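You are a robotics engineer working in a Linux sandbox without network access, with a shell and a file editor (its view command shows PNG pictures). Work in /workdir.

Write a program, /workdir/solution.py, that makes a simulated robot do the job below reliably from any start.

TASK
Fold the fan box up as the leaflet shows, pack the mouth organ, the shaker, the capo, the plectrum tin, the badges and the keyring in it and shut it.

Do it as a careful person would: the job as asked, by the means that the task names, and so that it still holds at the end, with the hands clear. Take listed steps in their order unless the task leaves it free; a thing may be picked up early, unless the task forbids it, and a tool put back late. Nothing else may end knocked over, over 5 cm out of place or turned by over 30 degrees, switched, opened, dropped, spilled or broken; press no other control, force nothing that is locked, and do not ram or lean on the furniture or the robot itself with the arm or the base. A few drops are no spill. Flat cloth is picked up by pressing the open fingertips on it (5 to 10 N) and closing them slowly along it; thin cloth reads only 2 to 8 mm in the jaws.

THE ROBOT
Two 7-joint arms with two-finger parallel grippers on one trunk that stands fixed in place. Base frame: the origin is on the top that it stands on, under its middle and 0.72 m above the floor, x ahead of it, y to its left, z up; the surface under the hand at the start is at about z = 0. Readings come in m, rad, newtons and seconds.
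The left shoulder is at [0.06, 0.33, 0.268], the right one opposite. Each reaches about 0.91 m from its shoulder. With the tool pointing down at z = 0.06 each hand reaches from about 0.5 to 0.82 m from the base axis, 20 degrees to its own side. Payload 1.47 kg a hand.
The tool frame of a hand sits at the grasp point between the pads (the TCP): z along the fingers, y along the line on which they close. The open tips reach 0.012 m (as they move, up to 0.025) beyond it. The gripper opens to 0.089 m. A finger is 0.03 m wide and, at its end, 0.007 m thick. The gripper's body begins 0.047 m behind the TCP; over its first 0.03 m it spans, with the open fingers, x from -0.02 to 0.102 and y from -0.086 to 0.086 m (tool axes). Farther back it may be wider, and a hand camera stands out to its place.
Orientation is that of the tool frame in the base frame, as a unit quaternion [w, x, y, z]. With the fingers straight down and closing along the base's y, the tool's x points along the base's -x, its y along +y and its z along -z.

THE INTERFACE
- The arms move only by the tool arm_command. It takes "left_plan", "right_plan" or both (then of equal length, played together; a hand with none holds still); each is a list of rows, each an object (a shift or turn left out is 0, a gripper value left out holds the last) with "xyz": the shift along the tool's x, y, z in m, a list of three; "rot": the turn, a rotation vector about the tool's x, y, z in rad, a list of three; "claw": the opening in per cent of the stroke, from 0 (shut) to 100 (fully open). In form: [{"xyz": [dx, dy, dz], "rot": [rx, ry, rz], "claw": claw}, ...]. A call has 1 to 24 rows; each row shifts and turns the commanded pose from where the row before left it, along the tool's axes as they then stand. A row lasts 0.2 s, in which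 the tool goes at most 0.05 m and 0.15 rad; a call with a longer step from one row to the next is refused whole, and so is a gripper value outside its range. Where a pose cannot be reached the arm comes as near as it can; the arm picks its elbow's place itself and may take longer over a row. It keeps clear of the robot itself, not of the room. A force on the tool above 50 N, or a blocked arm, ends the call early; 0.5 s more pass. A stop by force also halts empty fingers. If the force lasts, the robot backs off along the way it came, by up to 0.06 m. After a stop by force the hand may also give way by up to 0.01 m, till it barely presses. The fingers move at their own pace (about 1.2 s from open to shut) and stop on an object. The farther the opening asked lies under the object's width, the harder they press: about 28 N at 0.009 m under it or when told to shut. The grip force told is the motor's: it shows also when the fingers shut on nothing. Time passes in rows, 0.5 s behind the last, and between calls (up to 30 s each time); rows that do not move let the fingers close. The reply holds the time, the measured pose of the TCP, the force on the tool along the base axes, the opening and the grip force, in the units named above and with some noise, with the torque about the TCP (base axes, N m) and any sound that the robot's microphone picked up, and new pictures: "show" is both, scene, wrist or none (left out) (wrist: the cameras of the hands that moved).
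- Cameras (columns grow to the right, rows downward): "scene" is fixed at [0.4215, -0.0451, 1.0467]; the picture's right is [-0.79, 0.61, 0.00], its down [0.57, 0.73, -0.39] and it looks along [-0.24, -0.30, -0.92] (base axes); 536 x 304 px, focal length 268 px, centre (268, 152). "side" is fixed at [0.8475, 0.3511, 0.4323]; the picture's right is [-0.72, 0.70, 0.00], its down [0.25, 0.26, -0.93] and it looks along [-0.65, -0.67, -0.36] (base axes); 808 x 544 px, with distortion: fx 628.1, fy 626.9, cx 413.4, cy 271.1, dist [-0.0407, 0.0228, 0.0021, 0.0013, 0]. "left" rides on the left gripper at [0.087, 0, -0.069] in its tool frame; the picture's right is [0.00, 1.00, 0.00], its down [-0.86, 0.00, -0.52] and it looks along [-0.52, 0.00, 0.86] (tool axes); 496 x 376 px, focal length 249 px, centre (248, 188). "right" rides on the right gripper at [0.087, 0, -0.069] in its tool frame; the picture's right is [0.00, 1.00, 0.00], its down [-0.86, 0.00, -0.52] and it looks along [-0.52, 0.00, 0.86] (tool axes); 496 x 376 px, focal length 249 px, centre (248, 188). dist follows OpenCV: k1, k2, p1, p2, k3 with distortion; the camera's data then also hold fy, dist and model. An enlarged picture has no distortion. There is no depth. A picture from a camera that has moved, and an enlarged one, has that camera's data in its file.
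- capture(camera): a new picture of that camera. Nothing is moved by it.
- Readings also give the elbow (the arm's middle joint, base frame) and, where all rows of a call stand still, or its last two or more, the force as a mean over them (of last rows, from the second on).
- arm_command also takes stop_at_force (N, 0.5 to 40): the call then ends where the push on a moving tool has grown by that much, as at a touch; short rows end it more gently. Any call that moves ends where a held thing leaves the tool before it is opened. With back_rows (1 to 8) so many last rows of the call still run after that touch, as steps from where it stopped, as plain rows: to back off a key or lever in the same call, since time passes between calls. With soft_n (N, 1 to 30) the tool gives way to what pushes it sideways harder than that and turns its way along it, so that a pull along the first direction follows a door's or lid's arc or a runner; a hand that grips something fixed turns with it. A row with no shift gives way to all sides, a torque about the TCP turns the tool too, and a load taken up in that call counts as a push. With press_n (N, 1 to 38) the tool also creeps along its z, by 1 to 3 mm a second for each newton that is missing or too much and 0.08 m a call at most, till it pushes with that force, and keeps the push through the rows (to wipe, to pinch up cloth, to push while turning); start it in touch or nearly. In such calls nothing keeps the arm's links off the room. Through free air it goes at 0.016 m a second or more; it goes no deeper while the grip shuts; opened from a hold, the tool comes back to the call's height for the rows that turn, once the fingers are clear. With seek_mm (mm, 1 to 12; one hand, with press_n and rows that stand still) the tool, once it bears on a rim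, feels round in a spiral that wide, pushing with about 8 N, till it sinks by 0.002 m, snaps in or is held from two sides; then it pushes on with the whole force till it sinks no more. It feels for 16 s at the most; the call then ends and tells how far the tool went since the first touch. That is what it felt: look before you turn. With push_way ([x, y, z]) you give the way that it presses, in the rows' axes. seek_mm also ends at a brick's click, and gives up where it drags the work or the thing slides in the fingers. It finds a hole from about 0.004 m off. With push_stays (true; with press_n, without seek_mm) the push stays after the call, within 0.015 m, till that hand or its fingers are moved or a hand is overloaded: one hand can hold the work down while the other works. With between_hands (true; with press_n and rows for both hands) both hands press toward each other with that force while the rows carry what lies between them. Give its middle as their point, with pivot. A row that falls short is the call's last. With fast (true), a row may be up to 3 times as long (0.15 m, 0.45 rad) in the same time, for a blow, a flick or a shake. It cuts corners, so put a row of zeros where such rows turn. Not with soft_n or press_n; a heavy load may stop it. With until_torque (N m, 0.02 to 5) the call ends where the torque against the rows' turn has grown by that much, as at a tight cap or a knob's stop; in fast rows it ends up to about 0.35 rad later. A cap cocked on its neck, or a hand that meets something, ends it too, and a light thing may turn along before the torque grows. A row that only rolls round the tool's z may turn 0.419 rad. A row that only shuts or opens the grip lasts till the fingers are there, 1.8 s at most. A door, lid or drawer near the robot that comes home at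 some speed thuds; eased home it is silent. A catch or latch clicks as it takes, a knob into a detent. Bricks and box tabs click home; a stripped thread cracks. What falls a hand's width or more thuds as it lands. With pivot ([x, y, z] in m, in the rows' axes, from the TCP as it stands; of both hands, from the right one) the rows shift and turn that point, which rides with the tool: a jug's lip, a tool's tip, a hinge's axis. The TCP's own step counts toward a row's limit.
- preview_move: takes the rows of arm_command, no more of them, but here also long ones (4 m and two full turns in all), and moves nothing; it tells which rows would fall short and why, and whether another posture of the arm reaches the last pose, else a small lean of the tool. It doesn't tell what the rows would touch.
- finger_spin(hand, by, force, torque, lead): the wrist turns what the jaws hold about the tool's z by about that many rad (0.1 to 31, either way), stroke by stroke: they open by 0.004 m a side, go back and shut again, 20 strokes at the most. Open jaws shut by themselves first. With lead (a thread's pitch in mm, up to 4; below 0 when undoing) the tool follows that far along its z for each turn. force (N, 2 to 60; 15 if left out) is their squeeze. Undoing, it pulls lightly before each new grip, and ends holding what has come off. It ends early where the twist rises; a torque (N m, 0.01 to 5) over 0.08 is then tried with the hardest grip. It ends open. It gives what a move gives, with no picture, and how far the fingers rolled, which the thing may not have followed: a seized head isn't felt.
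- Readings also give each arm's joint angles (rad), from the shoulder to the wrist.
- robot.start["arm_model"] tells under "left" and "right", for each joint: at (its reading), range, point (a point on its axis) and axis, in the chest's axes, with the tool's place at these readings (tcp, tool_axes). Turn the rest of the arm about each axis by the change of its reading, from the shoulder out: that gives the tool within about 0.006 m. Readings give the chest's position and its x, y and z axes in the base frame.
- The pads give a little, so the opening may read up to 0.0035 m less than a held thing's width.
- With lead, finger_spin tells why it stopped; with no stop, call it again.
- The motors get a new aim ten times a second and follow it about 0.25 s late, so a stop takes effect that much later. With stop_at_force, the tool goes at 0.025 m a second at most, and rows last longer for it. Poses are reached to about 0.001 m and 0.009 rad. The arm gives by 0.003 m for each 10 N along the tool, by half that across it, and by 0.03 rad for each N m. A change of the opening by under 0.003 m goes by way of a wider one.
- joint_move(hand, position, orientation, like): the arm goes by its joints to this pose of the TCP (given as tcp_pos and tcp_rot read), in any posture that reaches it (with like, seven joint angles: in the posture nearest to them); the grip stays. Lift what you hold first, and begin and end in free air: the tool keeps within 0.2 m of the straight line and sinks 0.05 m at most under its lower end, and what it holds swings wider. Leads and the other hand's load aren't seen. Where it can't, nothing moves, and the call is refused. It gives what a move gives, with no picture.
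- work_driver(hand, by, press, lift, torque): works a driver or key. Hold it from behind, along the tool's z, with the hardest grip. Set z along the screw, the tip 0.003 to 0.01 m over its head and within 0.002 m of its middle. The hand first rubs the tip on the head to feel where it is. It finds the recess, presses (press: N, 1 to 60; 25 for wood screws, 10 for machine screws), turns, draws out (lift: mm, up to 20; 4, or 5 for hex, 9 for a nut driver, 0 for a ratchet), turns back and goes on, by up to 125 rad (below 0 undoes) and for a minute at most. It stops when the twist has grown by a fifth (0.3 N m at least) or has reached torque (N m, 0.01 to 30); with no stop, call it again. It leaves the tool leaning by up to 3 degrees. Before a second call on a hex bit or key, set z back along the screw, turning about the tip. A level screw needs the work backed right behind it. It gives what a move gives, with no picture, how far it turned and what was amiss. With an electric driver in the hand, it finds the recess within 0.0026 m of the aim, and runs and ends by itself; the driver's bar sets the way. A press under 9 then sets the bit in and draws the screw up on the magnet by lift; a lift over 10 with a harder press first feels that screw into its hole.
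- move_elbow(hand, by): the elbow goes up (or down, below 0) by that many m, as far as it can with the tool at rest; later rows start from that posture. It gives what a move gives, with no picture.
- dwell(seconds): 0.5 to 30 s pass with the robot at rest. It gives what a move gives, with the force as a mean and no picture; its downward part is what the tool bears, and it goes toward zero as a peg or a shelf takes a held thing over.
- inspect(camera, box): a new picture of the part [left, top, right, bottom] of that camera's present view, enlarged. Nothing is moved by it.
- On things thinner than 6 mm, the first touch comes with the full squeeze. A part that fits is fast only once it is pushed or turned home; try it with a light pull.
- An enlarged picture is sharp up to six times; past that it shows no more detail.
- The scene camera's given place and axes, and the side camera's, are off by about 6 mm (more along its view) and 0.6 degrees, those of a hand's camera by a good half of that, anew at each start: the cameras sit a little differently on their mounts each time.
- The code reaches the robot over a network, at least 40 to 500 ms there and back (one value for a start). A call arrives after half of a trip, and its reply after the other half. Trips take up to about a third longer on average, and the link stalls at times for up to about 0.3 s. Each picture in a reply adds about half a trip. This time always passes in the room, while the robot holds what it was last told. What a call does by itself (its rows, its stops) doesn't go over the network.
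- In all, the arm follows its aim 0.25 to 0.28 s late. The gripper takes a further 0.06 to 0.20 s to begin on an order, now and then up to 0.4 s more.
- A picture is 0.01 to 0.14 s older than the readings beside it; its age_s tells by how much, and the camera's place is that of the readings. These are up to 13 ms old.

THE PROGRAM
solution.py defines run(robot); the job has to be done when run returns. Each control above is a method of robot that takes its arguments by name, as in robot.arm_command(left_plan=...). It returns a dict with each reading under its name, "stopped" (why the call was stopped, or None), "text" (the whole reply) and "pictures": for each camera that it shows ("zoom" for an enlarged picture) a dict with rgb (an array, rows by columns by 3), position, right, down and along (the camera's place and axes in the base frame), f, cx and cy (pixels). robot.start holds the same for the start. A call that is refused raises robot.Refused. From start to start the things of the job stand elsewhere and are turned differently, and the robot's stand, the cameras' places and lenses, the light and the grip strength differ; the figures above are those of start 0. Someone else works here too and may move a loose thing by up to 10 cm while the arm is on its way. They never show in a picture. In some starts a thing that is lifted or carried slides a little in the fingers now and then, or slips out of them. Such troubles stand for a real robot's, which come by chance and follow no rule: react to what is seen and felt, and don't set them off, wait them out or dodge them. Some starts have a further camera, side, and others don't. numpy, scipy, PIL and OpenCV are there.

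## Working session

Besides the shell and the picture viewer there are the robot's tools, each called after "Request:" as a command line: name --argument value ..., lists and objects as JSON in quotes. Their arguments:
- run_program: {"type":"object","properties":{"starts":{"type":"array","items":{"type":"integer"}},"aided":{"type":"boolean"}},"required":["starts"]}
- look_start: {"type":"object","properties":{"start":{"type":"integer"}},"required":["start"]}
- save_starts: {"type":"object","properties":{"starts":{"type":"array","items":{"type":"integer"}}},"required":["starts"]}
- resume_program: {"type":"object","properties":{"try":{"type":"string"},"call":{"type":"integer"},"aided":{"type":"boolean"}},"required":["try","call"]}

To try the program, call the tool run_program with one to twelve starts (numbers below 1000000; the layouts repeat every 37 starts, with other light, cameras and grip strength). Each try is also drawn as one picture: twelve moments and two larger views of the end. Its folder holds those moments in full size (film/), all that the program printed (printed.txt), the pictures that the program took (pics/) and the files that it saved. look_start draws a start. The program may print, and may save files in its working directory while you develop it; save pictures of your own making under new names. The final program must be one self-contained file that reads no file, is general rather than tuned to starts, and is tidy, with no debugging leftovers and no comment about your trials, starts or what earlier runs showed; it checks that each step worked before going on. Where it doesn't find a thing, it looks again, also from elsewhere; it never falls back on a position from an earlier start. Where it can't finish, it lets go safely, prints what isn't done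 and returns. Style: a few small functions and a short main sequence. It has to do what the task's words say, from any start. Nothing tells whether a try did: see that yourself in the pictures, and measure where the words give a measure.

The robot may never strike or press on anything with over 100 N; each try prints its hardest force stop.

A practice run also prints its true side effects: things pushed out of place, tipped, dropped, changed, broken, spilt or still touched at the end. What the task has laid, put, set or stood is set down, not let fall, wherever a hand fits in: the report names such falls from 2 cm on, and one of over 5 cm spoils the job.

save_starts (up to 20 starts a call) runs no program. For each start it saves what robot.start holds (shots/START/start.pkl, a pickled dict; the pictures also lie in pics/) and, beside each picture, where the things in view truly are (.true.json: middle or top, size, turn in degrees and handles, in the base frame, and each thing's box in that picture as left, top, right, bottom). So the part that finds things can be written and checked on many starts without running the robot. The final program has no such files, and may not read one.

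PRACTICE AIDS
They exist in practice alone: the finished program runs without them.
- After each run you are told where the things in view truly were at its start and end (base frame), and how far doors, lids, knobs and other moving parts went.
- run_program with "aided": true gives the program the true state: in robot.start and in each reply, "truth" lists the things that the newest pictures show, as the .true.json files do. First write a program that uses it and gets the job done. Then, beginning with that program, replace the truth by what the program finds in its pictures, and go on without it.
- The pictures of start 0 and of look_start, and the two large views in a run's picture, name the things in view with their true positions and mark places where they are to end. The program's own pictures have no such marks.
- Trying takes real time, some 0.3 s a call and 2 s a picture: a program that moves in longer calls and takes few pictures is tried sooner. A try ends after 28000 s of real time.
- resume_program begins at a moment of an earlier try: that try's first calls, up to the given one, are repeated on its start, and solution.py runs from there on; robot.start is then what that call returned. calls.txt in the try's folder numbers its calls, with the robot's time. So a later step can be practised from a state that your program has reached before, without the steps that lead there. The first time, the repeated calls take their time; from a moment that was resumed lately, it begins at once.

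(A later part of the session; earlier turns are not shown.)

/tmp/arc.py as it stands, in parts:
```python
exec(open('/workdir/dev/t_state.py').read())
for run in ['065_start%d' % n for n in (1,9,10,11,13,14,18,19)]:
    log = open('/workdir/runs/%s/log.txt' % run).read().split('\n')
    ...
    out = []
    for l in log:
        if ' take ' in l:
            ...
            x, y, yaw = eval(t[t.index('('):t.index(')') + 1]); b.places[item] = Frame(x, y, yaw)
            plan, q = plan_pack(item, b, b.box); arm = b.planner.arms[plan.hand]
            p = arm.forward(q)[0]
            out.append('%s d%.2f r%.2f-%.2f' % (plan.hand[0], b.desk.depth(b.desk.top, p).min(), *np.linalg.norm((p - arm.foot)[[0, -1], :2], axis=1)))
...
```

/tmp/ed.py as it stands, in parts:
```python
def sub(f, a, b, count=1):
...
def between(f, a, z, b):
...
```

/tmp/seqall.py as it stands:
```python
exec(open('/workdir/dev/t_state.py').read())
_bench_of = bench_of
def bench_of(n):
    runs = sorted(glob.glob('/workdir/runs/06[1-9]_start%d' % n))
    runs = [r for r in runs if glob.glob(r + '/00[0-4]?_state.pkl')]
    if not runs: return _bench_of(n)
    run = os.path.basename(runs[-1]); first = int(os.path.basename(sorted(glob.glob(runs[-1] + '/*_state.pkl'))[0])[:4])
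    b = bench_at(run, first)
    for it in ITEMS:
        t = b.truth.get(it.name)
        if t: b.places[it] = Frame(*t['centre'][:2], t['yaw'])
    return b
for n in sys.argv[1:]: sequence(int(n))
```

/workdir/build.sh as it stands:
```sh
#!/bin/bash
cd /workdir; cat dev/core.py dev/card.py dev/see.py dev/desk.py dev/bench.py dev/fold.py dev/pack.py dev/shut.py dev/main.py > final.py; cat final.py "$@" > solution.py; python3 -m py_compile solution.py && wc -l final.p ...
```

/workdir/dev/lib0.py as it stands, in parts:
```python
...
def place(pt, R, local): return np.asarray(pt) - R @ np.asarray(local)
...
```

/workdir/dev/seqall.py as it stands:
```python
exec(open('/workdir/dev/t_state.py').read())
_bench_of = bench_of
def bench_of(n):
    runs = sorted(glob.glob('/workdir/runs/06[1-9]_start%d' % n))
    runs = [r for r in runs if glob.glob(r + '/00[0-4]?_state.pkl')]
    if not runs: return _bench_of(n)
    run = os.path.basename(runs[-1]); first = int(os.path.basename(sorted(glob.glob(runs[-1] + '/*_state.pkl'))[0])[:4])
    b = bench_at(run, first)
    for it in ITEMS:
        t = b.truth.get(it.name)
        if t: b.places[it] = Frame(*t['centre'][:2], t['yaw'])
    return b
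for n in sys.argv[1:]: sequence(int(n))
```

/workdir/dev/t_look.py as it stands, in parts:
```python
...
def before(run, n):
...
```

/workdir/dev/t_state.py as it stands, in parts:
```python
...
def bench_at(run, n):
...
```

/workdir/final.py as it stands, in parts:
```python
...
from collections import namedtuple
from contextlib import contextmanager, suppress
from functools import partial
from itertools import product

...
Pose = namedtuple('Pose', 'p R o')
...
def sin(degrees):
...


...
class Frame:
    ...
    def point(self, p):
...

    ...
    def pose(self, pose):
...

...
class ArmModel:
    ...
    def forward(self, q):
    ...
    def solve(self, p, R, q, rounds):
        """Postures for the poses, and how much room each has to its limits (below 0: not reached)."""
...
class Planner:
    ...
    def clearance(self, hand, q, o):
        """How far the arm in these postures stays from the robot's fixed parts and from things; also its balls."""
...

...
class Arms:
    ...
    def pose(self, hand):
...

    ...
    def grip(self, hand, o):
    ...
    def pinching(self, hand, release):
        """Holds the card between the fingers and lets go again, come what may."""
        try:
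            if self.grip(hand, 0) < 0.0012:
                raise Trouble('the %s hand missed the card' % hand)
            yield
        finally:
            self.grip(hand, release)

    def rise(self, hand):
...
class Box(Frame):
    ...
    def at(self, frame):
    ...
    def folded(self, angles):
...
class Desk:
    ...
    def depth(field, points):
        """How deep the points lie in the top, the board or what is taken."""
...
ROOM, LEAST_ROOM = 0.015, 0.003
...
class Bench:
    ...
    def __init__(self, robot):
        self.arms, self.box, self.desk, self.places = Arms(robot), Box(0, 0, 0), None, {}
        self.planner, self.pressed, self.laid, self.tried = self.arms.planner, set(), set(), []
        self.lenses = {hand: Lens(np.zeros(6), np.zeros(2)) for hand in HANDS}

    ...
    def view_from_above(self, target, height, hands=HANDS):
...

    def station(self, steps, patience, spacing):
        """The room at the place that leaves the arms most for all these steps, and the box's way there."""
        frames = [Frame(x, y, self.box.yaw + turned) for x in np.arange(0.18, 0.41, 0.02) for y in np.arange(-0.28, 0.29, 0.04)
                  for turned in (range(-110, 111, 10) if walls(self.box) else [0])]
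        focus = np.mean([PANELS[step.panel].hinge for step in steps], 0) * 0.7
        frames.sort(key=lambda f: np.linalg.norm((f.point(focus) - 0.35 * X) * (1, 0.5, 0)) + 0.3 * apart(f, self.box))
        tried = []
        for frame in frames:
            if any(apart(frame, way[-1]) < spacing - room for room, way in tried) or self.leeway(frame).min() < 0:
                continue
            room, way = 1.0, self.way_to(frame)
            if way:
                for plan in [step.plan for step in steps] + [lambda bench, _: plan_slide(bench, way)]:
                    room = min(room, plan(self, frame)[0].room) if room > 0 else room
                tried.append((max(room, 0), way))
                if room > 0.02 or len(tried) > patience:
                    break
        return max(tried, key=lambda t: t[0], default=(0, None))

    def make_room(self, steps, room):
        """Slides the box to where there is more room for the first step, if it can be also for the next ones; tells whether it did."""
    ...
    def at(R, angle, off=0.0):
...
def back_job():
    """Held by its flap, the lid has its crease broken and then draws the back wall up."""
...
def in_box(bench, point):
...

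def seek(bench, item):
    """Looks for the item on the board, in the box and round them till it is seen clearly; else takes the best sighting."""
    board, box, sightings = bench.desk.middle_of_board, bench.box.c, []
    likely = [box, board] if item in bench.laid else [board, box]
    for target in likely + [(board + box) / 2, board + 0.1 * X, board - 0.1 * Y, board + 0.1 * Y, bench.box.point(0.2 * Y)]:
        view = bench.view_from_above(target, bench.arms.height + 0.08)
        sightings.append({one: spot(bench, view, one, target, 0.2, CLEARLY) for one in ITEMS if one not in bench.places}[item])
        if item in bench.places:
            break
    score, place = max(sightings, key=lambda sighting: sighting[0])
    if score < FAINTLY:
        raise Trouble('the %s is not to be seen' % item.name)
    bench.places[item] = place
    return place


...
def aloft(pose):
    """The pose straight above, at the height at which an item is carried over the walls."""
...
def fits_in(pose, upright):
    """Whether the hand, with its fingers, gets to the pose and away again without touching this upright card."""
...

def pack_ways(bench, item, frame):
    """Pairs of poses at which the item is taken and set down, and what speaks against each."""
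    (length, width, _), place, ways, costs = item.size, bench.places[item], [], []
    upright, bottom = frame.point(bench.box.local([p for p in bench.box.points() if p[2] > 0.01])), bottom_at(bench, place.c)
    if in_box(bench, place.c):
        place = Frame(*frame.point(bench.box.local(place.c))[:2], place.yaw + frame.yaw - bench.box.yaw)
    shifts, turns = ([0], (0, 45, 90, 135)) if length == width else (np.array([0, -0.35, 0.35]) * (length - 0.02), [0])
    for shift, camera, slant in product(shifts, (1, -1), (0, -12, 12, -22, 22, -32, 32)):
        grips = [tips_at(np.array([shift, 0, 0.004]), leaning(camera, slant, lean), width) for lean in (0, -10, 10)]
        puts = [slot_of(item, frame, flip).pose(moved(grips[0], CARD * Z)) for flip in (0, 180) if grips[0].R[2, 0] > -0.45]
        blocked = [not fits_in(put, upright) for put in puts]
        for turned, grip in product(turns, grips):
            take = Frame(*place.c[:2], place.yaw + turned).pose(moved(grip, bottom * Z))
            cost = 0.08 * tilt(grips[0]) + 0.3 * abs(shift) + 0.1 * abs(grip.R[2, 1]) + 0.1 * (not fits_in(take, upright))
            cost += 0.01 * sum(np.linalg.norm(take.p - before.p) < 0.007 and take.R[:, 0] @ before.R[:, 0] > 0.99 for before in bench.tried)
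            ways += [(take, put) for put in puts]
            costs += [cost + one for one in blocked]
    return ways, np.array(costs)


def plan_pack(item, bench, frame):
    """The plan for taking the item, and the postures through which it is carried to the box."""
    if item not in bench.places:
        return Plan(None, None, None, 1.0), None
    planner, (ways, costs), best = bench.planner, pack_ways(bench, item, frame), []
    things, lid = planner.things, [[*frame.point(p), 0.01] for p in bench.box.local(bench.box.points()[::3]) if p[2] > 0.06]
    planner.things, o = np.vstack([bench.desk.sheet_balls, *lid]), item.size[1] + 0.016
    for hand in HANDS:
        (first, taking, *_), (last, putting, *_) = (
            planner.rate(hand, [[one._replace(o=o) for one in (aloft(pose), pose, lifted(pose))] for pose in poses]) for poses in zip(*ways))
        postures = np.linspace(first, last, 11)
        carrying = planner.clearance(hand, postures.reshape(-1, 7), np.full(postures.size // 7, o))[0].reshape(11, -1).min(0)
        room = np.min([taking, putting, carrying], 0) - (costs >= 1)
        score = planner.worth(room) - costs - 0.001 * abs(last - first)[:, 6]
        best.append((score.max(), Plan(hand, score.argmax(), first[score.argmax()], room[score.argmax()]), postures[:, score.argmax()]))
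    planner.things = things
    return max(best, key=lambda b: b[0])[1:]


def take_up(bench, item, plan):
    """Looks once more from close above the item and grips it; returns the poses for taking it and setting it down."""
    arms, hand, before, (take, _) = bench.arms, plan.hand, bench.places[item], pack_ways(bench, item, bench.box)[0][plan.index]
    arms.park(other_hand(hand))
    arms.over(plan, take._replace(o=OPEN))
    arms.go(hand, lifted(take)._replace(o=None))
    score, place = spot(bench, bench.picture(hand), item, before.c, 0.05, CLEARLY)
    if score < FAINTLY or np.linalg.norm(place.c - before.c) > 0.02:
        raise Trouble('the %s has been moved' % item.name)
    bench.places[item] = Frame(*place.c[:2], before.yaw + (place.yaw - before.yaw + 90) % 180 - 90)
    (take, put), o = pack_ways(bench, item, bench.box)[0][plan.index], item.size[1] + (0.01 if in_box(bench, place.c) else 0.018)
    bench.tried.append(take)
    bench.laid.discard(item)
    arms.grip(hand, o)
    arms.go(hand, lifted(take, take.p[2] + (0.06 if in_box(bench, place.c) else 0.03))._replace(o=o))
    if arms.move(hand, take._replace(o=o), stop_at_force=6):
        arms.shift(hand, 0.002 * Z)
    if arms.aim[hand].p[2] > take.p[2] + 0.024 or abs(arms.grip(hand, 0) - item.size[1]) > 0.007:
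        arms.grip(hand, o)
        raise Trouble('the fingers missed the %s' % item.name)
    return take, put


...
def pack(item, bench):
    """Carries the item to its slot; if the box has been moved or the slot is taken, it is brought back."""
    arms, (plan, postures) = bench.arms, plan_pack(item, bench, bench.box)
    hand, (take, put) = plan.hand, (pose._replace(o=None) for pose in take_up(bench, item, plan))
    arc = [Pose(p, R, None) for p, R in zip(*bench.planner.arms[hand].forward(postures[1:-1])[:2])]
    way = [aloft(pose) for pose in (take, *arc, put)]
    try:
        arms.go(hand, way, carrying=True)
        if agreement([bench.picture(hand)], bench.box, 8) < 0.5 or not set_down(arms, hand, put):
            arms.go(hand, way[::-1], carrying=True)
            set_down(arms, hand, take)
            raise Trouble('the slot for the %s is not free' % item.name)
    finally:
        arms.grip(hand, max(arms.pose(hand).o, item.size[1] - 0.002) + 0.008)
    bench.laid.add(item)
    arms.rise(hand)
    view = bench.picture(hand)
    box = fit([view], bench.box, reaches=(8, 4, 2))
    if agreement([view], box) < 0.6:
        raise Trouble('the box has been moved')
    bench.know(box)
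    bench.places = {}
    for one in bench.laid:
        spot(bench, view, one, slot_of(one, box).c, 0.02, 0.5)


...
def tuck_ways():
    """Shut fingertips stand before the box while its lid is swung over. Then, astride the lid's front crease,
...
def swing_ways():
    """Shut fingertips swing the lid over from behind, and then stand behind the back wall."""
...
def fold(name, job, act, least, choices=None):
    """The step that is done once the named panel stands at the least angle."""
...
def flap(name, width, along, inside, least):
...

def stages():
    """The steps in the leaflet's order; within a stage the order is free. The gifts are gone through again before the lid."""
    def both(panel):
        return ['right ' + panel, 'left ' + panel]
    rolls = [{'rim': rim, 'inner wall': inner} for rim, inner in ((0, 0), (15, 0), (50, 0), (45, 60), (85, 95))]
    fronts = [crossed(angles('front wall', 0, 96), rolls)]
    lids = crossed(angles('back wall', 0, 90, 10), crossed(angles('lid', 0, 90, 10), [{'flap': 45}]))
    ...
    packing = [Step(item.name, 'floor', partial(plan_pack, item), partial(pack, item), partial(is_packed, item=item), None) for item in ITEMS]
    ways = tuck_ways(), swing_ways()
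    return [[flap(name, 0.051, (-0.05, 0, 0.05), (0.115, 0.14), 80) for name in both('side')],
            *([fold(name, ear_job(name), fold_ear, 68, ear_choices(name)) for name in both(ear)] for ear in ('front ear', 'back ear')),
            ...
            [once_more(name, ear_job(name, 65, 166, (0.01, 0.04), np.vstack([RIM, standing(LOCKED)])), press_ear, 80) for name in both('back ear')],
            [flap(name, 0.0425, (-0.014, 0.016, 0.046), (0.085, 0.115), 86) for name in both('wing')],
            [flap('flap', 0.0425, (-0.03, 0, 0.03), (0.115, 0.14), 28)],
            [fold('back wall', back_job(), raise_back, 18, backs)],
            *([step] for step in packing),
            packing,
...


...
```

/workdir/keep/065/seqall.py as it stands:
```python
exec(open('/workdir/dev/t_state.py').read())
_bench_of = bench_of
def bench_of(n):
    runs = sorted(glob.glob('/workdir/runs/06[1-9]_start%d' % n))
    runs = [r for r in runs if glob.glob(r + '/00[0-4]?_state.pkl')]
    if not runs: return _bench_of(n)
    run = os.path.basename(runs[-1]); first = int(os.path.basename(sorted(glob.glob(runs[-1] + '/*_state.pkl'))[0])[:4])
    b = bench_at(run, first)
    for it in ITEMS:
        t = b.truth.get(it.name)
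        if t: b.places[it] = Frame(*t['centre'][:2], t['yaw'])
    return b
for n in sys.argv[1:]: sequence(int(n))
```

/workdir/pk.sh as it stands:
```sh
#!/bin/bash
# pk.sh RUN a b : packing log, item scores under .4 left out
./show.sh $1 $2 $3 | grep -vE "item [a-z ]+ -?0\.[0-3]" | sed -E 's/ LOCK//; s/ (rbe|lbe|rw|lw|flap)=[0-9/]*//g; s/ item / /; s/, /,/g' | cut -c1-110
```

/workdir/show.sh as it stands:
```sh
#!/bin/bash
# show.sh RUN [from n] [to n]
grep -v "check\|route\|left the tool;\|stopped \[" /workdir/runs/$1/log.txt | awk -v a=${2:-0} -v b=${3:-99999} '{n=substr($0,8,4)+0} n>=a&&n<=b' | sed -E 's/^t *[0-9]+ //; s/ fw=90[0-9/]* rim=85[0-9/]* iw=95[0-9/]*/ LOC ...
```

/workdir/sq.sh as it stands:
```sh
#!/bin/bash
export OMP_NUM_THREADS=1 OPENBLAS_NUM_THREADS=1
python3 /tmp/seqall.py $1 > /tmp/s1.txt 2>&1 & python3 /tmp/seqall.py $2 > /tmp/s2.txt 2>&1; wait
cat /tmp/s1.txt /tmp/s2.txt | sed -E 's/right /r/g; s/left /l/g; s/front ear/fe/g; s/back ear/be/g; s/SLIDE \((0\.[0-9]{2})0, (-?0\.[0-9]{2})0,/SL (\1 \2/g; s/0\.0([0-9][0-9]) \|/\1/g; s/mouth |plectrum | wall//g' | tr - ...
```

```bash
cd /workdir; ./pk.sh 065_start3 680 740; ./pk.sh 065_start13 595 640; ./pk.sh 065_start13 690 720;  ./pk.sh 065_start1 595 625
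```

```text
n680 set down True 0.000
n683 box (0.360,-0.043,-10.2) a0.89 err [-0.9 0.3] 0.8 bw=28 lid=17
n683 capo 0.74 (0.360,0.001,78.0) [0.362,0.001,0.012] 79.0
n683 plectrum tin 0.85 (0.402,-0.092,81.0) [0.404,-0.091,0.011] 79.0
n683 shaker 0.85 (0.350,-0.084,81.0) [0.351,-0.084,0.013] 80.0
n683 mouth organ 0.86 (0.307,-0.007,81.0) [0.309,-0.007,0.014] 80.0
n683 STAGE ['badges']
n686 badges 0.73 (0.225,-0.152,0.0) [0.225,-0.153,0.017] 72.0
n686 keyring 0.94 (0.301,-0.176,78.0) [0.302,-0.177,0.018] 76.0
n686 take badges l 67 room 0.038
n692 badges 0.77 (0.225,-0.152,0.0) [0.225,-0.153,0.017] 72.0
n697 TROUBLE the fingers missed the badges
n703 box (0.363,-0.044,-9.8) a0.94 err [ 1.7 -1.8] 0.2 bw=27 lid=17/11
n705 shaker 0.67 (0.351,-0.086,81.0) [0.352,-0.082,0.013] 80.0
n705 badges 0.74 (0.225,-0.152,0.0) [0.225,-0.153,0.017] 72.0
n705 keyring 0.94 (0.301,-0.176,78.0) [0.302,-0.177,0.018] 76.0
n705 take badges l 211 room 0.038
n711 badges 0.71 (0.223,-0.153,0.0) [0.225,-0.153,0.017] 72.0
n716 TROUBLE the fingers missed the badges
n722 box (0.364,-0.045,-9.5) a0.93 err [ 1.1 -2.1] 0.5 bw=28 lid=15/11
n724 shaker 0.66 (0.351,-0.087,81.0) [0.353,-0.083,0.013] 81.0
n724 badges 0.72 (0.225,-0.152,0.0) [0.225,-0.153,0.017] 72.0
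n724 keyring 0.94 (0.301,-0.176,75.0) [0.302,-0.177,0.018] 76.0
n724 take badges l 205 room 0.038
n730 badges 0.71 (0.223,-0.153,0.0) [0.225,-0.153,0.017] 72.0
n736 over 0.73
n737 set down True -0.000
n740 box (0.362,-0.045,-9.7) a0.95 err [-0.6 -2.1] 0.3 bw=28/31 lid=15/11
n740 capo 0.70 (0.364,0.001,81.0) [0.364,0.002,0.012] 80.0
n740 plectrum tin 0.93 (0.408,-0.088,81.0) [0.407,-0.089,0.011] 80.0
n740 mouth organ 0.78 (0.309,-0.007,81.0) [0.311,-0.007,0.014] 81.0
n740 shaker 0.78 (0.354,-0.082,81.0) [0.353,-0.083,0.013] 81.0
n740 badges 0.64 (0.417,-0.019,0.0) [0.419,-0.018,0.012] 157.0
n740 STAGE ['keyring']
n596 box (0.359,0.042,285.5) a0.91 err [-0.4 1.1] 0.5 bw=17 lid=21/14
n596 plan l 4 24 room 0.028
n610 TROUBLE the box has been moved
n618 box (0.359,0.041,285.6) a0.93 err [-0.5 1.4] -0.4 lid=16
n618 plan l 1 32 room 0.029
n632 TROUBLE the box has been moved
n640 box (0.358,0.041,285.6) a0.86 err [-1. 2.] -0.4 lid=13/10
n640 plan l 4 27 room 0.027
n690 shaker 0.76 (0.297,-0.144,15.0) [0.296,-0.146,0.018] 15.0
n690 capo 0.56 (0.313,-0.222,9.0) [0.312,-0.224,0.017] 10.0
n690 plectrum tin 0.91 (0.435,-0.276,9.0) [0.437,-0.279,0.016] 9.0
n690 badges 0.61 (0.403,-0.122,0.0) [0.404,-0.123,0.017] 12.0
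n690 keyring 0.92 (0.420,-0.200,15.0) [0.42,-0.201,0.018] 16.0
n690 take shaker l 36 room 0.067
n696 shaker 0.82 (0.292,-0.146,15.0) [0.296,-0.146,0.018] 15.0
n702 TROUBLE the fingers missed the shaker
n708 box (0.357,0.040,285.5) a0.91 err [-0.4 0.9] 0.5 bw=24 lid=20/12
n710 shaker 0.74 (0.337,-0.173,15.0) [0.337,-0.173,0.018] 16.0
n710 capo 0.60 (0.312,-0.222,9.0) [0.312,-0.224,0.017] 10.0
n710 plectrum tin 0.90 (0.435,-0.276,9.0) [0.437,-0.279,0.016] 9.0
n710 badges 0.60 (0.403,-0.122,0.0) [0.404,-0.123,0.017] 12.0
n710 keyring 0.92 (0.418,-0.200,15.0) [0.42,-0.201,0.018] 16.0
n710 take shaker l 36 room 0.067
n716 shaker 0.85 (0.333,-0.173,15.0) [0.337,-0.173,0.018] 16.0
n597 capo 0.65 (0.318,-0.249,21.0) [0.317,-0.249,0.017] -159.0
n597 plectrum tin 0.87 (0.188,-0.219,21.0) [0.185,-0.218,0.016] -160.0
n597 badges 0.84 (0.248,-0.364,0.0) [0.247,-0.365,0.017] -157.0
n597 keyring 0.89 (0.216,-0.292,27.0) [0.216,-0.292,0.018] -153.0
n597 take capo l 1 room 0.060
n603 capo 0.65 (0.320,-0.250,21.0) [0.317,-0.249,0.017] -159.0
n608 TROUBLE the fingers missed the capo
n614 box (0.341,-0.009,-1.1) a0.94 err [ 0.3 -0.8] -0.1 bw=25 lid=19/12
n616 capo 0.75 (0.338,-0.303,24.0) [0.336,-0.302,0.017] -157.0
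n616 plectrum tin 0.88 (0.186,-0.219,21.0) [0.185,-0.218,0.016] -160.0
n616 badges 0.85 (0.248,-0.364,0.0) [0.247,-0.365,0.017] -157.0
n616 keyring 0.90 (0.216,-0.292,27.0) [0.216,-0.292,0.018] -153.0
n616 take capo r 36 room 0.039
n621 capo 0.74 (0.336,-0.303,24.0) [0.336,-0.302,0.017] -157.0
```

```bash
cd /workdir; grep -E "^n(69[3-8]|71[2-7]|73[1-5]) " runs/065_start3/moves.txt | cut -c1-100; grep -E "n(69[3-8]|71[2-7]) " runs/065_start3/log.txt | cut -c1-200; awk '{n=substr($0,8,4)+0} n>=565&&n<=665' runs/065_start13/log.txt | grep -v "item" | cut -c1-200
```

```text
n693 t1474 arm_c ['l1'] l p[ 0.2052 -0.1309  0.15  ] F[ 0.04  0.14 -0.11] o0.0660 | r p[ 0.3298 -0.4
n694 t1476 arm_c ['l3'] l p[ 0.218  -0.144   0.0681] F[-0.2 -1.4  0. ] o0.0655 | r p[ 0.3298 -0.48  
n695 t1477 arm_c ['l2'] l p[ 0.2185 -0.1438  0.0655] F[-0.1 -1.2 -0.1] o0.0655 | r p[ 0.3298 -0.48  
n696 t1478 arm_c ['l1'] l p[ 0.2181 -0.1437  0.0674] F[ 0.8 -0.3 -0.1] o0.0655 | r p[ 0.3298 -0.48  
n697 t1479 arm_c ['l1'] l p[ 0.2181 -0.1438  0.0674] F[-0.36 -0.23  0.5 ] o0.0655 | r p[ 0.3298 -0.4
n698 t1481 arm_c ['l5'] l p[ 0.1877 -0.1147  0.2599] F[0.9 0.5 0.2] o0.0661 | r p[ 0.3298 -0.48    0
n712 t1520 arm_c ['l1'] l p[ 0.2043 -0.1318  0.1498] F[ 0.16 -0.07  0.02] o0.0661 | r p[ 0.33   -0.4
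n713 t1522 arm_c ['l3'] l p[ 0.2146 -0.1456  0.0668] F[ 0.3 -0.8 -1.2] o0.0661 | r p[ 0.33   -0.4804
n714 t1523 arm_c ['l2'] l p[ 0.2154 -0.1459  0.0636] F[-0.7 -0.1 -0.9] o0.0661 | r p[ 0.33   -0.4804
n715 t1524 arm_c ['l1'] l p[ 0.2152 -0.146   0.0658] F[ 0.7 -0.6 -0.3] o0.0661 | r p[ 0.33   -0.4804
n716 t1525 arm_c ['l1'] l p[ 0.2152 -0.1461  0.0658] F[-0.04 -0.05  0.  ] o0.0661 | r p[ 0.33   -0.4
n717 t1527 arm_c ['l5'] l p[ 0.1853 -0.1149  0.2561] F[-0.3  1.  -0.1] o0.0655 | r p[ 0.33   -0.4804
n731 t1561 arm_c ['l1'] l p[ 0.2245 -0.1233  0.1501] F[0.24 0.17 0.09] o0.0661 | r p[ 0.3302 -0.4804
n732 t1563 arm_c ['l3'] l p[ 0.2237 -0.142   0.0673] F[ 0.   0.6 -0.8] o0.0655 | r p[ 0.3301 -0.4805
n733 t1565 arm_c ['l2'] l p[ 0.2232 -0.1487  0.0379] F[-0.4 -0.3  0.4] o0.0663 | r p[ 0.3301 -0.4804
n734 t1567 arm_c ['l1'] l p[ 0.2228 -0.1486  0.038 ] F[ 0.11 -0.24  0.1 ] o0.0479 | r p[ 0.3302 -0.4
n735 t1572 arm_c ['l22'] l p[ 0.4155 -0.0175  0.0957] F[0.  0.7 0.1] o0.0475 | r p[ 0.3302 -0.4804  
t1477 n695       stopped ['left_plan'] stopped in row 1 (left hand): the force on the tool changed by as much as was asked; the commanded pose now lies on the row's line, as far along as the tool got
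t1479 n697 TROUBLE the fingers missed the badges
t1523 n714       stopped ['left_plan'] stopped in row 1 (left hand): the force on the tool changed by as much as was asked; the commanded pose now lies on the row's line, as far along as the tool got
t1525 n716 TROUBLE the fingers missed the badges
t1080 n567   box (0.3592, 0.0425, 285.3) agree 0.85 err [-0.8  1.5] 0.3 fw=90 rim=85/81 iw=95/98 flap=52 rs=90/90 rfe=90/90 rbe=87/88 rw=100 ls=90 lfe=90 lbe=87/88 lw=102/101
t1080 n567   plan left 4 27 room 0.028
t1088 n570     check 5 0.94
t1093 n573     check 10 0.49
t1105 n581     check 5 0.89
t1110 n584     check 10 0.78
t1141 n596   box (0.3596, 0.0421, 285.5) agree 0.91 err [-0.4  1.1] 0.5 fw=90 rim=85/81 iw=95 bw=17 lid=21/14 flap=47/50 rs=90/90 rfe=90 rbe=89/88 rw=100/101 ls=90 lfe=90 lbe=88/88 lw=101/101
t1141 n596   plan left 4 24 room 0.028
t1152 n598     check 5 0.94
t1162 n601     check 10 0.75
t1173 n607     check 5 0.86
t1181 n610 TROUBLE the box has been moved
t1198 n618   box (0.3595, 0.0414, 285.6) agree 0.93 err [-0.5  1.4] -0.4 fw=90 rim=85/81 iw=95/98 lid=16 flap=48 rs=90/90 rfe=90/90 rbe=89/88 rw=100 ls=90/90 lfe=90 lbe=89/88 lw=100/101
t1198 n618   plan left 1 32 room 0.029
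t1212 n620     check 5 0.89
t1218 n623     check 10 0.70
t1226 n629     check 5 0.93
t1231 n632 TROUBLE the box has been moved
t1250 n640   box (0.3580, 0.0410, 285.6) agree 0.86 err [-1.  2.] -0.4 fw=90 rim=85/81 iw=95/98 lid=13/10 flap=49 rs=90/90 rfe=90/90 rbe=89/88 rw=101 ls=90 lfe=90 lbe=88/88 lw=101/101
t1250 n640   plan left 4 27 room 0.027
t1262 n642     check 5 0.95
t1267 n645     check 10 0.67
t1278 n653     check 5 0.85
t1283 n656     check 10 0.38
```

```bash
cd /workdir; ./show.sh 065_start13 500 567 | cut -c1-150; for n in 1 2 3 5 9 10 11 13 14 18 19; do grep -B1 "STAGE \['mouth organ'\]" runs/065_start$n/log.txt | head -1 | grep -oE "(bw|lid|flap)=[0-9/]*" | tr '\n' ' '; echo; done; for n in 1 2 3 5 9 10 11 13 14 18 19; do echo -n "$n: "; grep "check" runs/065_start$n/log.txt | awk '{print $NF}' | sort -n | head -5 | tr '\n' ' '; echo -n " over: "; grep " over " runs/065_start$n/log.txt | awk '{print $NF}' | sort -n | head -3 | tr '\n' ' '; echo; done
```

```text
n518 box (0.198, -0.002, 295.4) a0.95 err [-0.7 1.4] -0.6 LOCK rbe=88/88 rw=103 lbe=88/88 lw=99/101
n518 STAGE ['flap']
n518 plan r 15 111 room 0.028
n539 edge 0.002 [13.52 7.74 -0.14]
n552 box (0.196, -0.000, 295.3) a0.95 err [-0.6 1.4] -0.7 LOCK flap=48 rbe=87/88 rw=103 lbe=87/88 lw=99/101
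n552 STAGE ['back wall']
n552 station ['back wall', 'mouth organ', 'shaker'] 0.028 (0.360, 0.040, 285.3)
n567 box (0.359, 0.042, 285.3) a0.85 err [-0.8 1.5] 0.3 LOCK flap=52 rbe=87/88 rw=100 lbe=87/88 lw=102/101
n567 plan l 4 27 room 0.028
bw=25 lid=18/12 flap=39/45 
bw=26 lid=15/9 flap=39/46 
bw=28 lid=17/11 flap=39/45 
bw=24 lid=18/10 flap=38/45 
bw=28 lid=13/11 flap=42/45 
bw=24 lid=6/9 flap=41/44 
bw=25 lid=19/11 flap=35/45 
bw=23 lid=21/12 flap=40/44 
bw=25 lid=17/10 flap=41/45 
bw=28 lid=16/11 flap=40/45 
bw=28 lid=15/9 flap=40/46 
1: 0.54 0.58 0.58 0.60 0.73  over: 0.58 0.69 0.77 
2: 0.55 0.56 0.59 0.66 0.70  over: 0.65 0.75 0.81 
3: 0.57 0.60 0.67 0.70 0.74  over: 0.73 0.78 0.81 
5: 0.57 0.58 0.59 0.64 0.69  over: 0.59 0.70 0.80 
9: 0.54 0.56 0.70 0.74 0.74  over: 0.58 0.60 0.71 
10: 0.48 0.57 0.57 0.59 0.60  over: 
11: 0.59 0.59 0.64 0.66 0.71  over: 0.61 0.79 0.82 
13: 0.38 0.49 0.55 0.57 0.59  over: 0.71 0.80 0.84 
14: 0.57 0.58 0.61 0.61 0.62  over: 0.62 0.71 0.72 
18: 0.45 0.57 0.62 0.70 0.74  over: 0.61 0.81 0.82 
19: 0.56 0.57 0.62 0.62 0.69  over: 0.56 0.80 0.89 
```

```bash
cd /workdir; cat /tmp/ed.py; cat > /tmp/e1.py <<'E'
exec(open('/tmp/ed.py').read())
sub('core', "from contextlib import contextmanager, suppress\n", "from contextlib import contextmanager, suppress\nfrom copy import copy\n")
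sub('bench', "def station(self, steps, patience, spacing):", "def station(self, steps, patience, spacing, enough=0.02):")
sub('bench', "if room > 0.02 or len(tried) > patience:", "if room > enough or len(tried) > patience:")
sub('bench', "        self.planner, self.pressed, self.laid, self.tried = self.arms.planner, set(), set(), []\n",
    "        self.planner, self.pressed, self.laid, self.let_go, self.tried = self.arms.planner, set(), set(), {}, []\n")
sub('main', "def stages():", '''def before(following, step):
    """The step, with little room at places where its raised panel would bar the box's way to the following one."""
    def plan(bench, frame):
        (work, hold), ahead = step.plan(bench, frame), copy(bench)
        ahead.box = bench.box.at(frame).folded({step.panel: 45})
        barred = work.room > 0.005 and ahead.station([following], 30, 0.045, 0.005)[0] < 0.005
        return work._replace(room=0.004 + work.room / 20) if barred else work, hold
    return step._replace(plan=plan)


def stages():''')
sub('main', """    ways = tuck_ways(), swing_ways()
""", """    back = fold('back wall', back_job(), raise_back, 0, backs)._replace(done=lambda bench: bench.box['back wall'] + bench.box['lid'] > 27)
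    ways = tuck_ways(), swing_ways()
""")
sub('main', """            [flap(name, 0.0425, (-0.014, 0.016, 0.046), (0.085, 0.115), 86) for name in both('wing')],
            [flap('flap', 0.0425, (-0.03, 0, 0.03), (0.115, 0.14), 28)],
            [fold('back wall', back_job(), raise_back, 18, backs)],
""", """            [before(back, flap(name, 0.0425, (-0.014, 0.016, 0.046), (0.085, 0.115), 86)) for name in both('wing')],
            [before(back, flap('flap', 0.0425, (-0.03, 0, 0.03), (0.115, 0.14), 28))],
            [back],
""")
between('pack', "def seek(bench, item):", "        view = bench.view_from_above(target", '''def seek(bench, item):
    """Looks for the item where it was let go, on the board, in the box and round them till it is seen clearly; else takes the best sighting."""
    board, box, sightings = bench.desk.middle_of_board, bench.box.c, []
    last = bench.let_go.get(item, board)
    likely = [box if item in bench.laid else last, board, box, (board + box) / 2, (board + last) / 2]
    for target in likely + [board + 0.1 * X, board - 0.1 * Y, board + 0.1 * Y, bench.box.point(0.2 * Y), last + 0.1 * X]:
''')
sub('pack', "0.1 * (not fits_in(take, upright))", "0.1 * (not fits_in(take._replace(o=opening(bench, item)), upright))")
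sub('pack', "def pack_ways(bench, item, frame):", '''def opening(bench, item):
    return item.size[1] + (0.01 if in_box(bench, bench.places[item].c) else 0.018)


def pack_ways(bench, item, frame):''')
sub('pack', "item.size[1] + (0.01 if in_box(bench, place.c) else 0.018)\n    bench.tried", "opening(bench, item)\n    bench.tried")
sub('pack', '''def plan_pack(item, bench, frame):
    """The plan for taking the item, and the postures through which it is carried to the box."""''', '''def carry_arc(bench, hand, postures, o):
    """Poses on the way through the postures, drawn toward the arm's foot till a slipping item would land on the desk."""
    arm, arcs = bench.planner.arms[hand], []
    p, R = arm.forward(postures)[:2]
    for pull in (0, 0.15, 0.3, 0.45):
        arc = [aloft(Pose(*pose, None)) for pose in zip(p + pull * (arm.foot - p) * sin(np.linspace(0, 180, len(p)))[:, None], R)]
        q, room = arm.solve(np.array([pose.p for pose in arc]), R, postures, 8)
        if not pull or np.minimum(room, bench.planner.clearance(hand, q, np.full(len(q), o))[0])[1:-1].min() > ROOM:
            arcs.append((bench.desk.depth(bench.desk.top, [pose.p for pose in arc]).clip(0, 0.06).mean() - 0.005 * pull, arc[1:-1]))
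    return max(arcs, key=lambda a: a[0])[1]


def plan_pack(item, bench, frame):
    """The plan for taking the item, and the arc on which it is carried to the box."""''')
sub('pack', """    planner.things = things
    return max(best, key=lambda b: b[0])[1:]
""", """    _, plan, postures = max(best, key=lambda b: b[0])
    arc, planner.things = carry_arc(bench, plan.hand, postures, o), things
    return plan, arc
""")
sub('pack', "arms, (plan, postures) = bench.arms, plan_pack", "arms, (plan, arc) = bench.arms, plan_pack")
sub('pack', """    arc = [Pose(p, R, None) for p, R in zip(*bench.planner.arms[hand].forward(postures[1:-1])[:2])]
    way = [aloft(pose) for pose in (take, *arc, put)]
""", """    way = [aloft(take), *arc, aloft(put)]
""")
sub('pack', """    finally:
        arms.grip(hand, max(arms.pose""", """    finally:
        bench.let_go[item] = arms.pose(hand).p * [1, 1, 0]
        arms.grip(hand, max(arms.pose""")
E
python3 /tmp/e1.py; ./build.sh dev/trace.py; sed -i 's/plan, q = plan_pack(item, b, b.box); arm = b.planner.arms\[plan.hand\]/plan, arc = plan_pack(item, b, b.box); arm = b.planner.arms[plan.hand]/; s/p = arm.forward(q)\[0\]/p = np.array([a.p for a in arc])/; s/(1,9,10,11,13,14,18,19)/(9,11,18)/' /tmp/arc.py; sed -i "s/out.append('%s d%.2f.*/out.append('\\\\n   %s d %s r %s' % (plan.hand[0], (100*b.desk.depth(b.desk.top, p)).round(), (100*np.linalg.norm((p - arm.foot)[:, :2], axis=1)).round()))/" /tmp/arc.py; python3 /tmp/arc.py
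```

```text
def sub(f, a, b, count=1):
    p='/workdir/dev/%s.py'%f; s=open(p).read()
    assert s.count(a)>=1, (f, a)
    assert count!=1 or s.count(a)==1, ('multiple', f, a)
    open(p,'w').write(s.replace(a,b))
def between(f, a, z, b):
    p='/workdir/dev/%s.py'%f; s=open(p).read()
    i=s.index(a); j=s.index(z,i) if z else len(s)
    open(p,'w').write(s[:i]+b+s[j:])
1681 final.py
065_start9 
   r d [11. 10.  8.  7.  7.  7.  7.  8. 10.] r [27. 27. 27. 28. 29. 31. 33. 35. 38.] | 
   r d [12. 12. 11. 10. 10.  8.  7.  6.  6.] r [32. 30. 28. 26. 26. 27. 29. 32. 36.] | 
   r d [13. 11. 10. 10.  9.  8.  7.  6.  6.] r [29. 27. 26. 26. 27. 28. 31. 35. 40.] | 
   r d [20. 17. 14. 12. 10.  8.  6.  4.  4.] r [19. 20. 22. 24. 26. 28. 31. 35. 39.] | 
   r d [12. 16. 14. 11.  9.  6.  4.  2.  2.] r [28. 27. 27. 26. 27. 29. 32. 37. 42.] | 
   r d [18. 18. 15. 12. 10. 10.  8.  9. 10.] r [23. 23. 23. 24. 25. 26. 28. 30. 33.]
065_start11 
   r d [13. 13. 10.  9.  8.  7.  7.  8. 10.] r [25. 25. 26. 27. 28. 30. 32. 35. 39.] | 
   r d [13. 11. 10.  8.  7.  7.  7.  8. 10.] r [26. 26. 27. 28. 29. 30. 33. 35. 39.] | 
   r d [15. 12. 11.  9.  8.  7.  6.  6.  7.] r [21. 23. 26. 28. 30. 32. 34. 37. 39.] | 
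   r d [14. 12. 11. 10.  9.  8.  7.  7.  7.] r [23. 24. 25. 26. 28. 30. 33. 36. 40.] | 
   r d [ 8.  8.  9. 10.  9.  8.  7.  5.  4.] r [31. 29. 28. 27. 27. 28. 31. 34. 39.] | 
   r d [ 8.  9. 10. 11. 11. 10.  9.  7.  5.] r [28. 27. 26. 26. 27. 29. 32. 37. 42.] | 
   r d [ 7.  7.  8.  8.  9. 10. 10. 11. 12.] r [29. 28. 28. 28. 28. 28. 30. 31. 33.]
065_start18 
   r d [20. 20. 13.  8.  4.  0. -1.  0.  5.] r [23. 24. 25. 26. 28. 30. 33. 36. 39.] | 
   r d [14. 11. 10.  8.  6.  6.  4.  4.  4.] r [26. 25. 24. 23. 24. 25. 28. 32. 36.] | 
   r d [20. 16. 11.  8.  6.  4.  2.  1.  2.] r [24. 23. 23. 24. 25. 27. 30. 35. 41.] | 
   r d [12. 16. 14. 10.  6.  3. -0. -2. -2.] r [30. 29. 27. 26. 27. 28. 31. 34. 39.] | 
   r d [12.  8.  5.  2.  0. -2. -3. -4. -2.] r [34. 32. 30. 30. 30. 32. 35. 39. 44.] | 
   r d [13. 14. 10.  8.  6.  5.  4.  5.  7.] r [31. 28. 26. 25. 25. 25. 27. 30. 33.]
```

```bash
cd /workdir; cp dev/seqall.py /tmp/seqall.py; cat > /tmp/d7.py <<'E'
exec(open('/workdir/dev/t_state.py').read())
b = bench_at('065_start7', 503)
todo = stages()[9:]
slide = lambda b, way: print('slide', way[-1])
t0 = time.time()
print(todo[0][0].plan(b, b.box)[0].room)
b.make_room(sum(todo, []), 0.0); print(time.time() - t0)
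E
python3 /tmp/d7.py & timeout 500 ./sq.sh "7 0" "6"; wait
```

```text
-0.05168661959946175
slide (0.380, 0.120, 33)
102.58907985687256

start 7 (0.295, 0.227, 34) | lside 44 rside 32 lfe 42 (0.008) SL (0.38 0.12 54) 5s | rfe 34 lbe 55 rbe 25 front 41 inner 61 rside 73 lside 38 tabs 40 lbe 61 rbe 28 rwing 16 lwing 15 (-0.080) SL (0.38 0.12 34) 41s | (0.010) SL (0.20 0.12 -66) 27s | flap 31 back 23 (0.005) SL (0.40 0.12 -66) 4s | organ 44 shaker 63 capo 61 tin 75 badges 33 keyring 69 (-0.092) SL (0.36 0.12 -26) 3s | lid 0.019 slides 5 time 103
start 0 (0.315, -0.147, 61) | lside 39 rside 36 rfe 57 lfe 48 rbe 32 (-0.031) SL (0.34 0.00 71) 1s | lbe 35 front 39 inner 51 lside 98 rside 94 (-0.398) SL (0.36 0.00 51) 1s | tabs 34 rbe 46 lbe 30 (0.012) SL (0.40 -0.16 21) 2s | rwing 23 lwing 23 flap 28 (-0.003) SL (0.36 0.00 11) 6s | back 21 organ 41 shaker 48 capo 34 tin 64 badges 33 keyring 59 lid 0.016 slides 4 time 25
start 6 (0.312, 0.182, 51) | lside 44 rside 36 lfe 61 rfe 30 (-0.031) SL (0.38 0.00 61) 2s | lbe 42 rbe 37 front 44 inner 64 rside 87 (0.004) SL (0.36 0.04 61) 2s | lside 37 tabs 35 lbe 59 rbe 30 (0.008) SL (0.40 0.04 31) 23s | rwing 23 lwing 20 flap 33 back 15 organ 38 shaker 83 capo 56 tin 54 badges 33 keyring 57 lid 0.022 slides 3 time 54
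```

```bash
cd /workdir; mkdir -p keep/066; cp dev/{core,card,see,desk,bench,fold,pack,shut,main}.py keep/066/; python3 -m pyflakes final.py 2>&1 | head
```

```text
python3.13: No module named pyflakes
```

Request:
run_program --starts '[7,10,18,0,4,6,8,12,15,16,17]' --aided true

```text
start 7: the program ran to its end; ended at 1610 s after 797 calls; force stops 0; side effects: fb board was pushed out of place; picture: runs/066_start7/film.png
truly, at the start (base frame, m): fan box middle [0.294, 0.227, 0.002], turned 34.0 degrees; mouth organ middle [0.414, -0.222, 0.019], turned 73.0 degrees; fan box inside top [0.293, 0.228, 0.003], turned 34.0 degrees; shaker middle [0.263, -0.171, 0.018], turned 74.0 degrees; capo middle [0.338, -0.197, 0.017], turned 69.0 degrees; plectrum tin middle [0.45, -0.118, 0.016], turned 68.0 degrees; badges middle [0.298, -0.067, 0.017], turned 71.0 degrees; keyring middle [0.374, -0.092, 0.018], turned 75.0 degrees; gift board middle [0.353, -0.154, 0.004], turned 71.0 degrees; fan box front wall middle [0.359, 0.13, 0.002], turned to -0.0 degrees (shut 90.0, open 0.0); fan box wall top middle [0.375, 0.106, 0.002], turned to -0.0 degrees (shut 90.0, open 0.0); fan box inner wall middle [0.391, 0.082, 0.002], turned to 0.0 degrees (shut 90.0, open 0.0); fan box right front ear middle [0.461, 0.197, 0.002], turned to -0.0 degrees (shut 90.0, open 0.0); fan box left front ear middle [0.258, 0.061, 0.002], turned to -0.0 degrees (shut 90.0, open 0.0); fan box right side middle [0.395, 0.295, 0.002], turned to 0.0 degrees (shut 90.0, open 0.0); fan box left side middle [0.193, 0.159, 0.002], turned to 0.0 degrees (shut 90.0, open 0.0)
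truly, at the end (base frame, m): fan box middle [0.189, 0.106, 0.002], turned -60.0 degrees; mouth organ middle [0.404, -0.249, 0.019], turned 90.0 degrees; fan box inside top [0.19, 0.107, 0.003], turned -60.0 degrees; shaker middle [0.244, -0.242, 0.018], turned 91.0 degrees; capo middle [0.324, -0.245, 0.017], turned 85.0 degrees; plectrum tin middle [0.409, -0.139, 0.016], turned 85.0 degrees; badges middle [0.25, -0.132, 0.017], turned 87.0 degrees; keyring middle [0.329, -0.136, 0.018], turned 91.0 degrees; fan box left lid wing middle [0.334, 0.294, 0.06], turned to 100.5 degrees (shut 90.0, open 0.0); fan box lid flap middle [0.461, 0.265, 0.086], turned to 43.9 degrees (shut 90.0, open 0.0); lead tester power switch middle [0.025, -0.528, 0.122], turned to -0.0 degrees (shut 0.0, open 50.0); fan box lid middle [0.381, 0.219, 0.04], turned to 5.6 degrees (shut 90.0, open 0.0); fan box left back ear middle [0.231, 0.21, 0.027], turned to 87.1 degrees (shut 90.0, open 0.0)
truly, parts that move: fan box front wall turns from 90 (shut) to 0 (open) degrees: -0 at the start, -0 to 90.6 on the way, 89.5 at the end; fan box wall top turns from 90 (shut) to 0 (open) degrees: -0 at the start, -0 to 98.2 on the way, 81.2 at the end; fan box inner wall turns from 90 (shut) to 0 (open) degrees: 0 at the start, 0 to 110.6 on the way, 98 at the end; fan box right front ear turns from 90 (shut) to 0 (open) degrees: -0 at the start, -78.9 to 160.7 on the way, 89.6 at the end; fan box left front ear turns from 90 (shut) to 0 (open) degrees: -0 at the start, -78.8 to 162.8 on the way, 89.6 at the end; fan box right side turns from 90 (shut) to 0 (open) degrees: 0 at the start, 0 to 161.3 on the way, 90.6 at the end; fan box left side turns from 90 (shut) to 0 (open) degrees: 0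 at the start, 0 to 161.4 on the way, 89.8 at the end; fan box right lid wing turns from 90 (shut) to 0 (open) degrees: 0 at the start, 0 to 172 on the way, 100.1 at the end
Stopped, because the left hand was stopped (stopped in row 9 (left hand): the arm was blocked (upper arm on something outside); the commanded pose is now the measured one). Not done: back wall, mouth organ, shaker, capo, plectrum tin, badges, keyring, lid.
t1610 n797 END real 2516

start 10: the program ran to its end; ended at 2667 s after 1021 calls; force stops 2, the hardest at 62 N; side effects: none; picture: runs/066_start10/film.png
truly, at the start (base frame, m): fan box middle [0.21, 0.159, 0.002], turned 166.0 degrees; mouth organ middle [0.23, 0.663, 0.019], turned 174.0 degrees; fan box inside top [0.21, 0.157, 0.003], turned 166.0 degrees; shaker middle [0.207, 0.505, 0.018], turned 175.0 degrees; capo middle [0.219, 0.584, 0.017], turned 170.0 degrees; plectrum tin middle [0.122, 0.679, 0.016], turned 169.0 degrees; badges middle [0.098, 0.521, 0.017], turned 172.0 degrees; keyring middle [0.11, 0.6, 0.018], turned 176.0 degrees; box leaflet middle [0.504, -0.025, 0.133], turned -90.0 degrees; gift board middle [0.174, 0.591, 0.004], turned 172.0 degrees; fan box left back ear middle [0.3, 0.016, 0.002], turned to 0.0 degrees (shut 90.0, open 0.0); fan box left side middle [0.329, 0.13, 0.002], turned to 0.0 degrees (shut 90.0, open 0.0); fan box left lid wing middle [0.263, -0.094, 0.002], turned to 0.0 degrees (shut 90.0, open 0.0); fan box left front ear middle [0.357, 0.244, 0.002], turned to -0.0 degrees (shut 90.0, open 0.0); fan box back wall middle [0.182, 0.045, 0.002], turned to -0.0 degrees (shut 90.0, open 0.0); lead tester power switch middle [0.426, 0.878, 0.122], turned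 to -0.0 degrees (shut 0.0, open 50.0)
truly, at the end (base frame, m): fan box middle [0.279, 0.12, 0.002], turned 174.0 degrees; mouth organ middle [0.334, 0.089, 0.014], turned 84.0 degrees; fan box inside top [0.279, 0.119, 0.003], turned 174.0 degrees; shaker middle [0.286, 0.161, 0.013], turned 85.0 degrees; capo middle [0.283, 0.077, 0.012], turned 84.0 degrees; plectrum tin middle [0.233, 0.165, 0.011], turned 84.0 degrees; badges middle [0.228, 0.09, 0.012], turned 66.0 degrees; keyring middle [0.341, 0.166, 0.013], turned 83.0 degrees; fan box wall top middle [0.288, 0.208, 0.053], turned to 82.4 degrees (shut 90.0, open 0.0); fan box lid middle [0.278, 0.113, 0.052], turned to 92.6 degrees (shut 90.0, open 0.0); fan box lid flap middle [0.287, 0.2, 0.031], turned to 87.1 degrees (shut 90.0, open 0.0); fan box inner wall middle [0.288, 0.205, 0.028], turned to 96.8 degrees (shut 90.0, open 0.0); fan box front wall middle [0.288, 0.212, 0.027], turned to 89.5 degrees (shut 90.0, open 0.0); fan box right lid wing middle [0.191, 0.126, 0.033], turned to 101.0 degrees (shut 90.0, open 0.0); fan box right front ear middle [0.222, 0.215, 0.026], turned to 89.6 degrees (shut 90.0, open 0.0); fan box left front ear middle [0.355, 0.201, 0.027], turned to 89.6 degrees (shut 90.0, open 0.0)
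truly, parts that move: fan box left back ear turns from 90 (shut) to 0 (open) degrees: 0 at the start, -78.8 to 162.9 on the way, 89.5 at the end; fan box left side turns from 90 (shut) to 0 (open) degrees: 0 at the start, 0 to 161.4 on the way, 90 at the end; fan box left lid wing turns from 90 (shut) to 0 (open) degrees: 0 at the start, 0 to 172 on the way, 100.8 at the end; fan box left front ear turns from 90 (shut) to 0 (open) degrees: -0 at the start, -78.8 to 157.8 on the way, 89.6 at the end; fan box back wall turns from 90 (shut) to 0 (open) degrees: -0 at the start, -0.2 to 90.5 on the way, 87.6 at the end; lead tester power switch turns from 0 (shut) to 50 (open) degrees: -0 at the start, -0 to -0 on the way, -0 at the end; fan box lid turns from 90 (shut) to 0 (open) degrees: 0 at the start, -0.2 to 92.6 on the way, 92.6 at the end; fan box inner wall turns from 90 (shut) to 0 (open) degrees: -0 at the start, -1.6 to 109.8 on the way, 96.8 at the end
t2666 n1021 END real 3779

start 18: the program ran to its end; ended at 1669 s after 766 calls; force stops 0; side effects: none; picture: runs/066_start18/film.png
truly, at the start (base frame, m): fan box middle [0.163, -0.13, 0.002], turned 7.0 degrees; mouth organ middle [0.034, -0.544, 0.019], turned -96.0 degrees; fan box inside top [0.162, -0.129, 0.003], turned 7.0 degrees; shaker middle [0.192, -0.567, 0.018], turned -95.0 degrees; capo middle [0.113, -0.556, 0.017], turned -100.0 degrees; plectrum tin middle [0.018, -0.653, 0.016], turned -101.0 degrees; badges middle [0.176, -0.676, 0.017], turned -98.0 degrees; keyring middle [0.097, -0.664, 0.018], turned -94.0 degrees; lead tester power switch middle [-0.125, -0.878, 0.122], turned to -0.0 degrees (shut 0.0, open 50.0); gift board middle [0.107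, -0.6, 0.004], turned -98.0 degrees; fan box right side middle [0.284, -0.116, 0.002], turned to 0.0 degrees (shut 90.0, open 0.0); fan box right back ear middle [0.27, 0.0, 0.002], turned to 0.0 degrees (shut 90.0, open 0.0); fan box right front ear middle [0.297, -0.233, 0.002], turned to -0.0 degrees (shut 90.0, open 0.0); fan box right lid wing middle [0.247, 0.114, 0.002], turned to 0.0 degrees (shut 90.0, open 0.0); fan box back wall middle [0.149, -0.014, 0.002], turned to -0.0 degrees (shut 90.0, open 0.0); fan box front wall middle [0.176, -0.247, 0.002], turned to -0.0 degrees (shut 90.0, open 0.0)
truly, at the end (base frame, m): fan box middle [0.296, 0.038, 0.002], turned -2.0 degrees; mouth organ middle [0.237, 0.067, 0.014], turned -92.0 degrees; fan box inside top [0.296, 0.039, 0.003], turned -2.0 degrees; shaker middle [0.293, -0.001, 0.013], turned 89.0 degrees; capo middle [0.288, 0.081, 0.012], turned -92.0 degrees; plectrum tin middle [0.344, -0.007, 0.011], turned 88.0 degrees; badges middle [0.345, 0.071, 0.012], turned 35.0 degrees; keyring middle [0.237, -0.012, 0.013], turned 89.0 degrees; fan box wall top middle [0.293, -0.051, 0.053], turned to 80.9 degrees (shut 90.0, open 0.0); fan box lid middle [0.296, 0.045, 0.053], turned to 92.4 degrees (shut 90.0, open 0.0); fan box lid flap middle [0.293, -0.043, 0.031], turned to 87.3 degrees (shut 90.0, open 0.0); fan box inner wall middle [0.293, -0.047, 0.029], turned to 98.2 degrees (shut 90.0, open 0.0); fan box front wall middle [0.293, -0.054, 0.027], turned to 89.5 degrees (shut 90.0, open 0.0); fan box right front ear middle [0.36, -0.053, 0.027], turned to 89.6 degrees (shut 90.0, open 0.0); fan box right lid wing middle [0.384, 0.039, 0.033], turned to 101.3 degrees (shut 90.0, open 0.0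); fan box back wall middle [0.298, 0.13, 0.027], turned to 87.6 degrees (shut 90.0, open 0.0)
truly, parts that move: lead tester power switch turns from 0 (shut) to 50 (open) degrees: -0 at the start, -0 to -0 on the way, -0 at the end; fan box right side turns from 90 (shut) to 0 (open) degrees: 0 at the start, 0 to 161.3 on the way, 90.2 at the end; fan box right back ear turns from 90 (shut) to 0 (open) degrees: 0 at the start, -78.9 to 163.8 on the way, 89.5 at the end; fan box right front ear turns from 90 (shut) to 0 (open) degrees: -0 at the start, -78.8 to 161.7 on the way, 89.6 at the end; fan box right lid wing turns from 90 (shut) to 0 (open) degrees: 0 at the start, 0 to 172 on the way, 101.3 at the end; fan box back wall turns from 90 (shut) to 0 (open) degrees: -0 at the start, -0.3 to 90.5 on the way, 87.6 at the end; fan box front wall turns from 90 (shut) to 0 (open) degrees: -0 at the start, -1.2 to 90.6 on the way, 89.5 at the end; fan box inner wall turns from 90 (shut) to 0 (open) degrees: -0 at the start, -1.6 to 109.9 on the way, 98.2 at the end
t1668 n766 END real 2406

start 0: the program ran to its end; ended at 1691 s after 800 calls; force stops 0; side effects: none; picture: runs/066_start0/film.png
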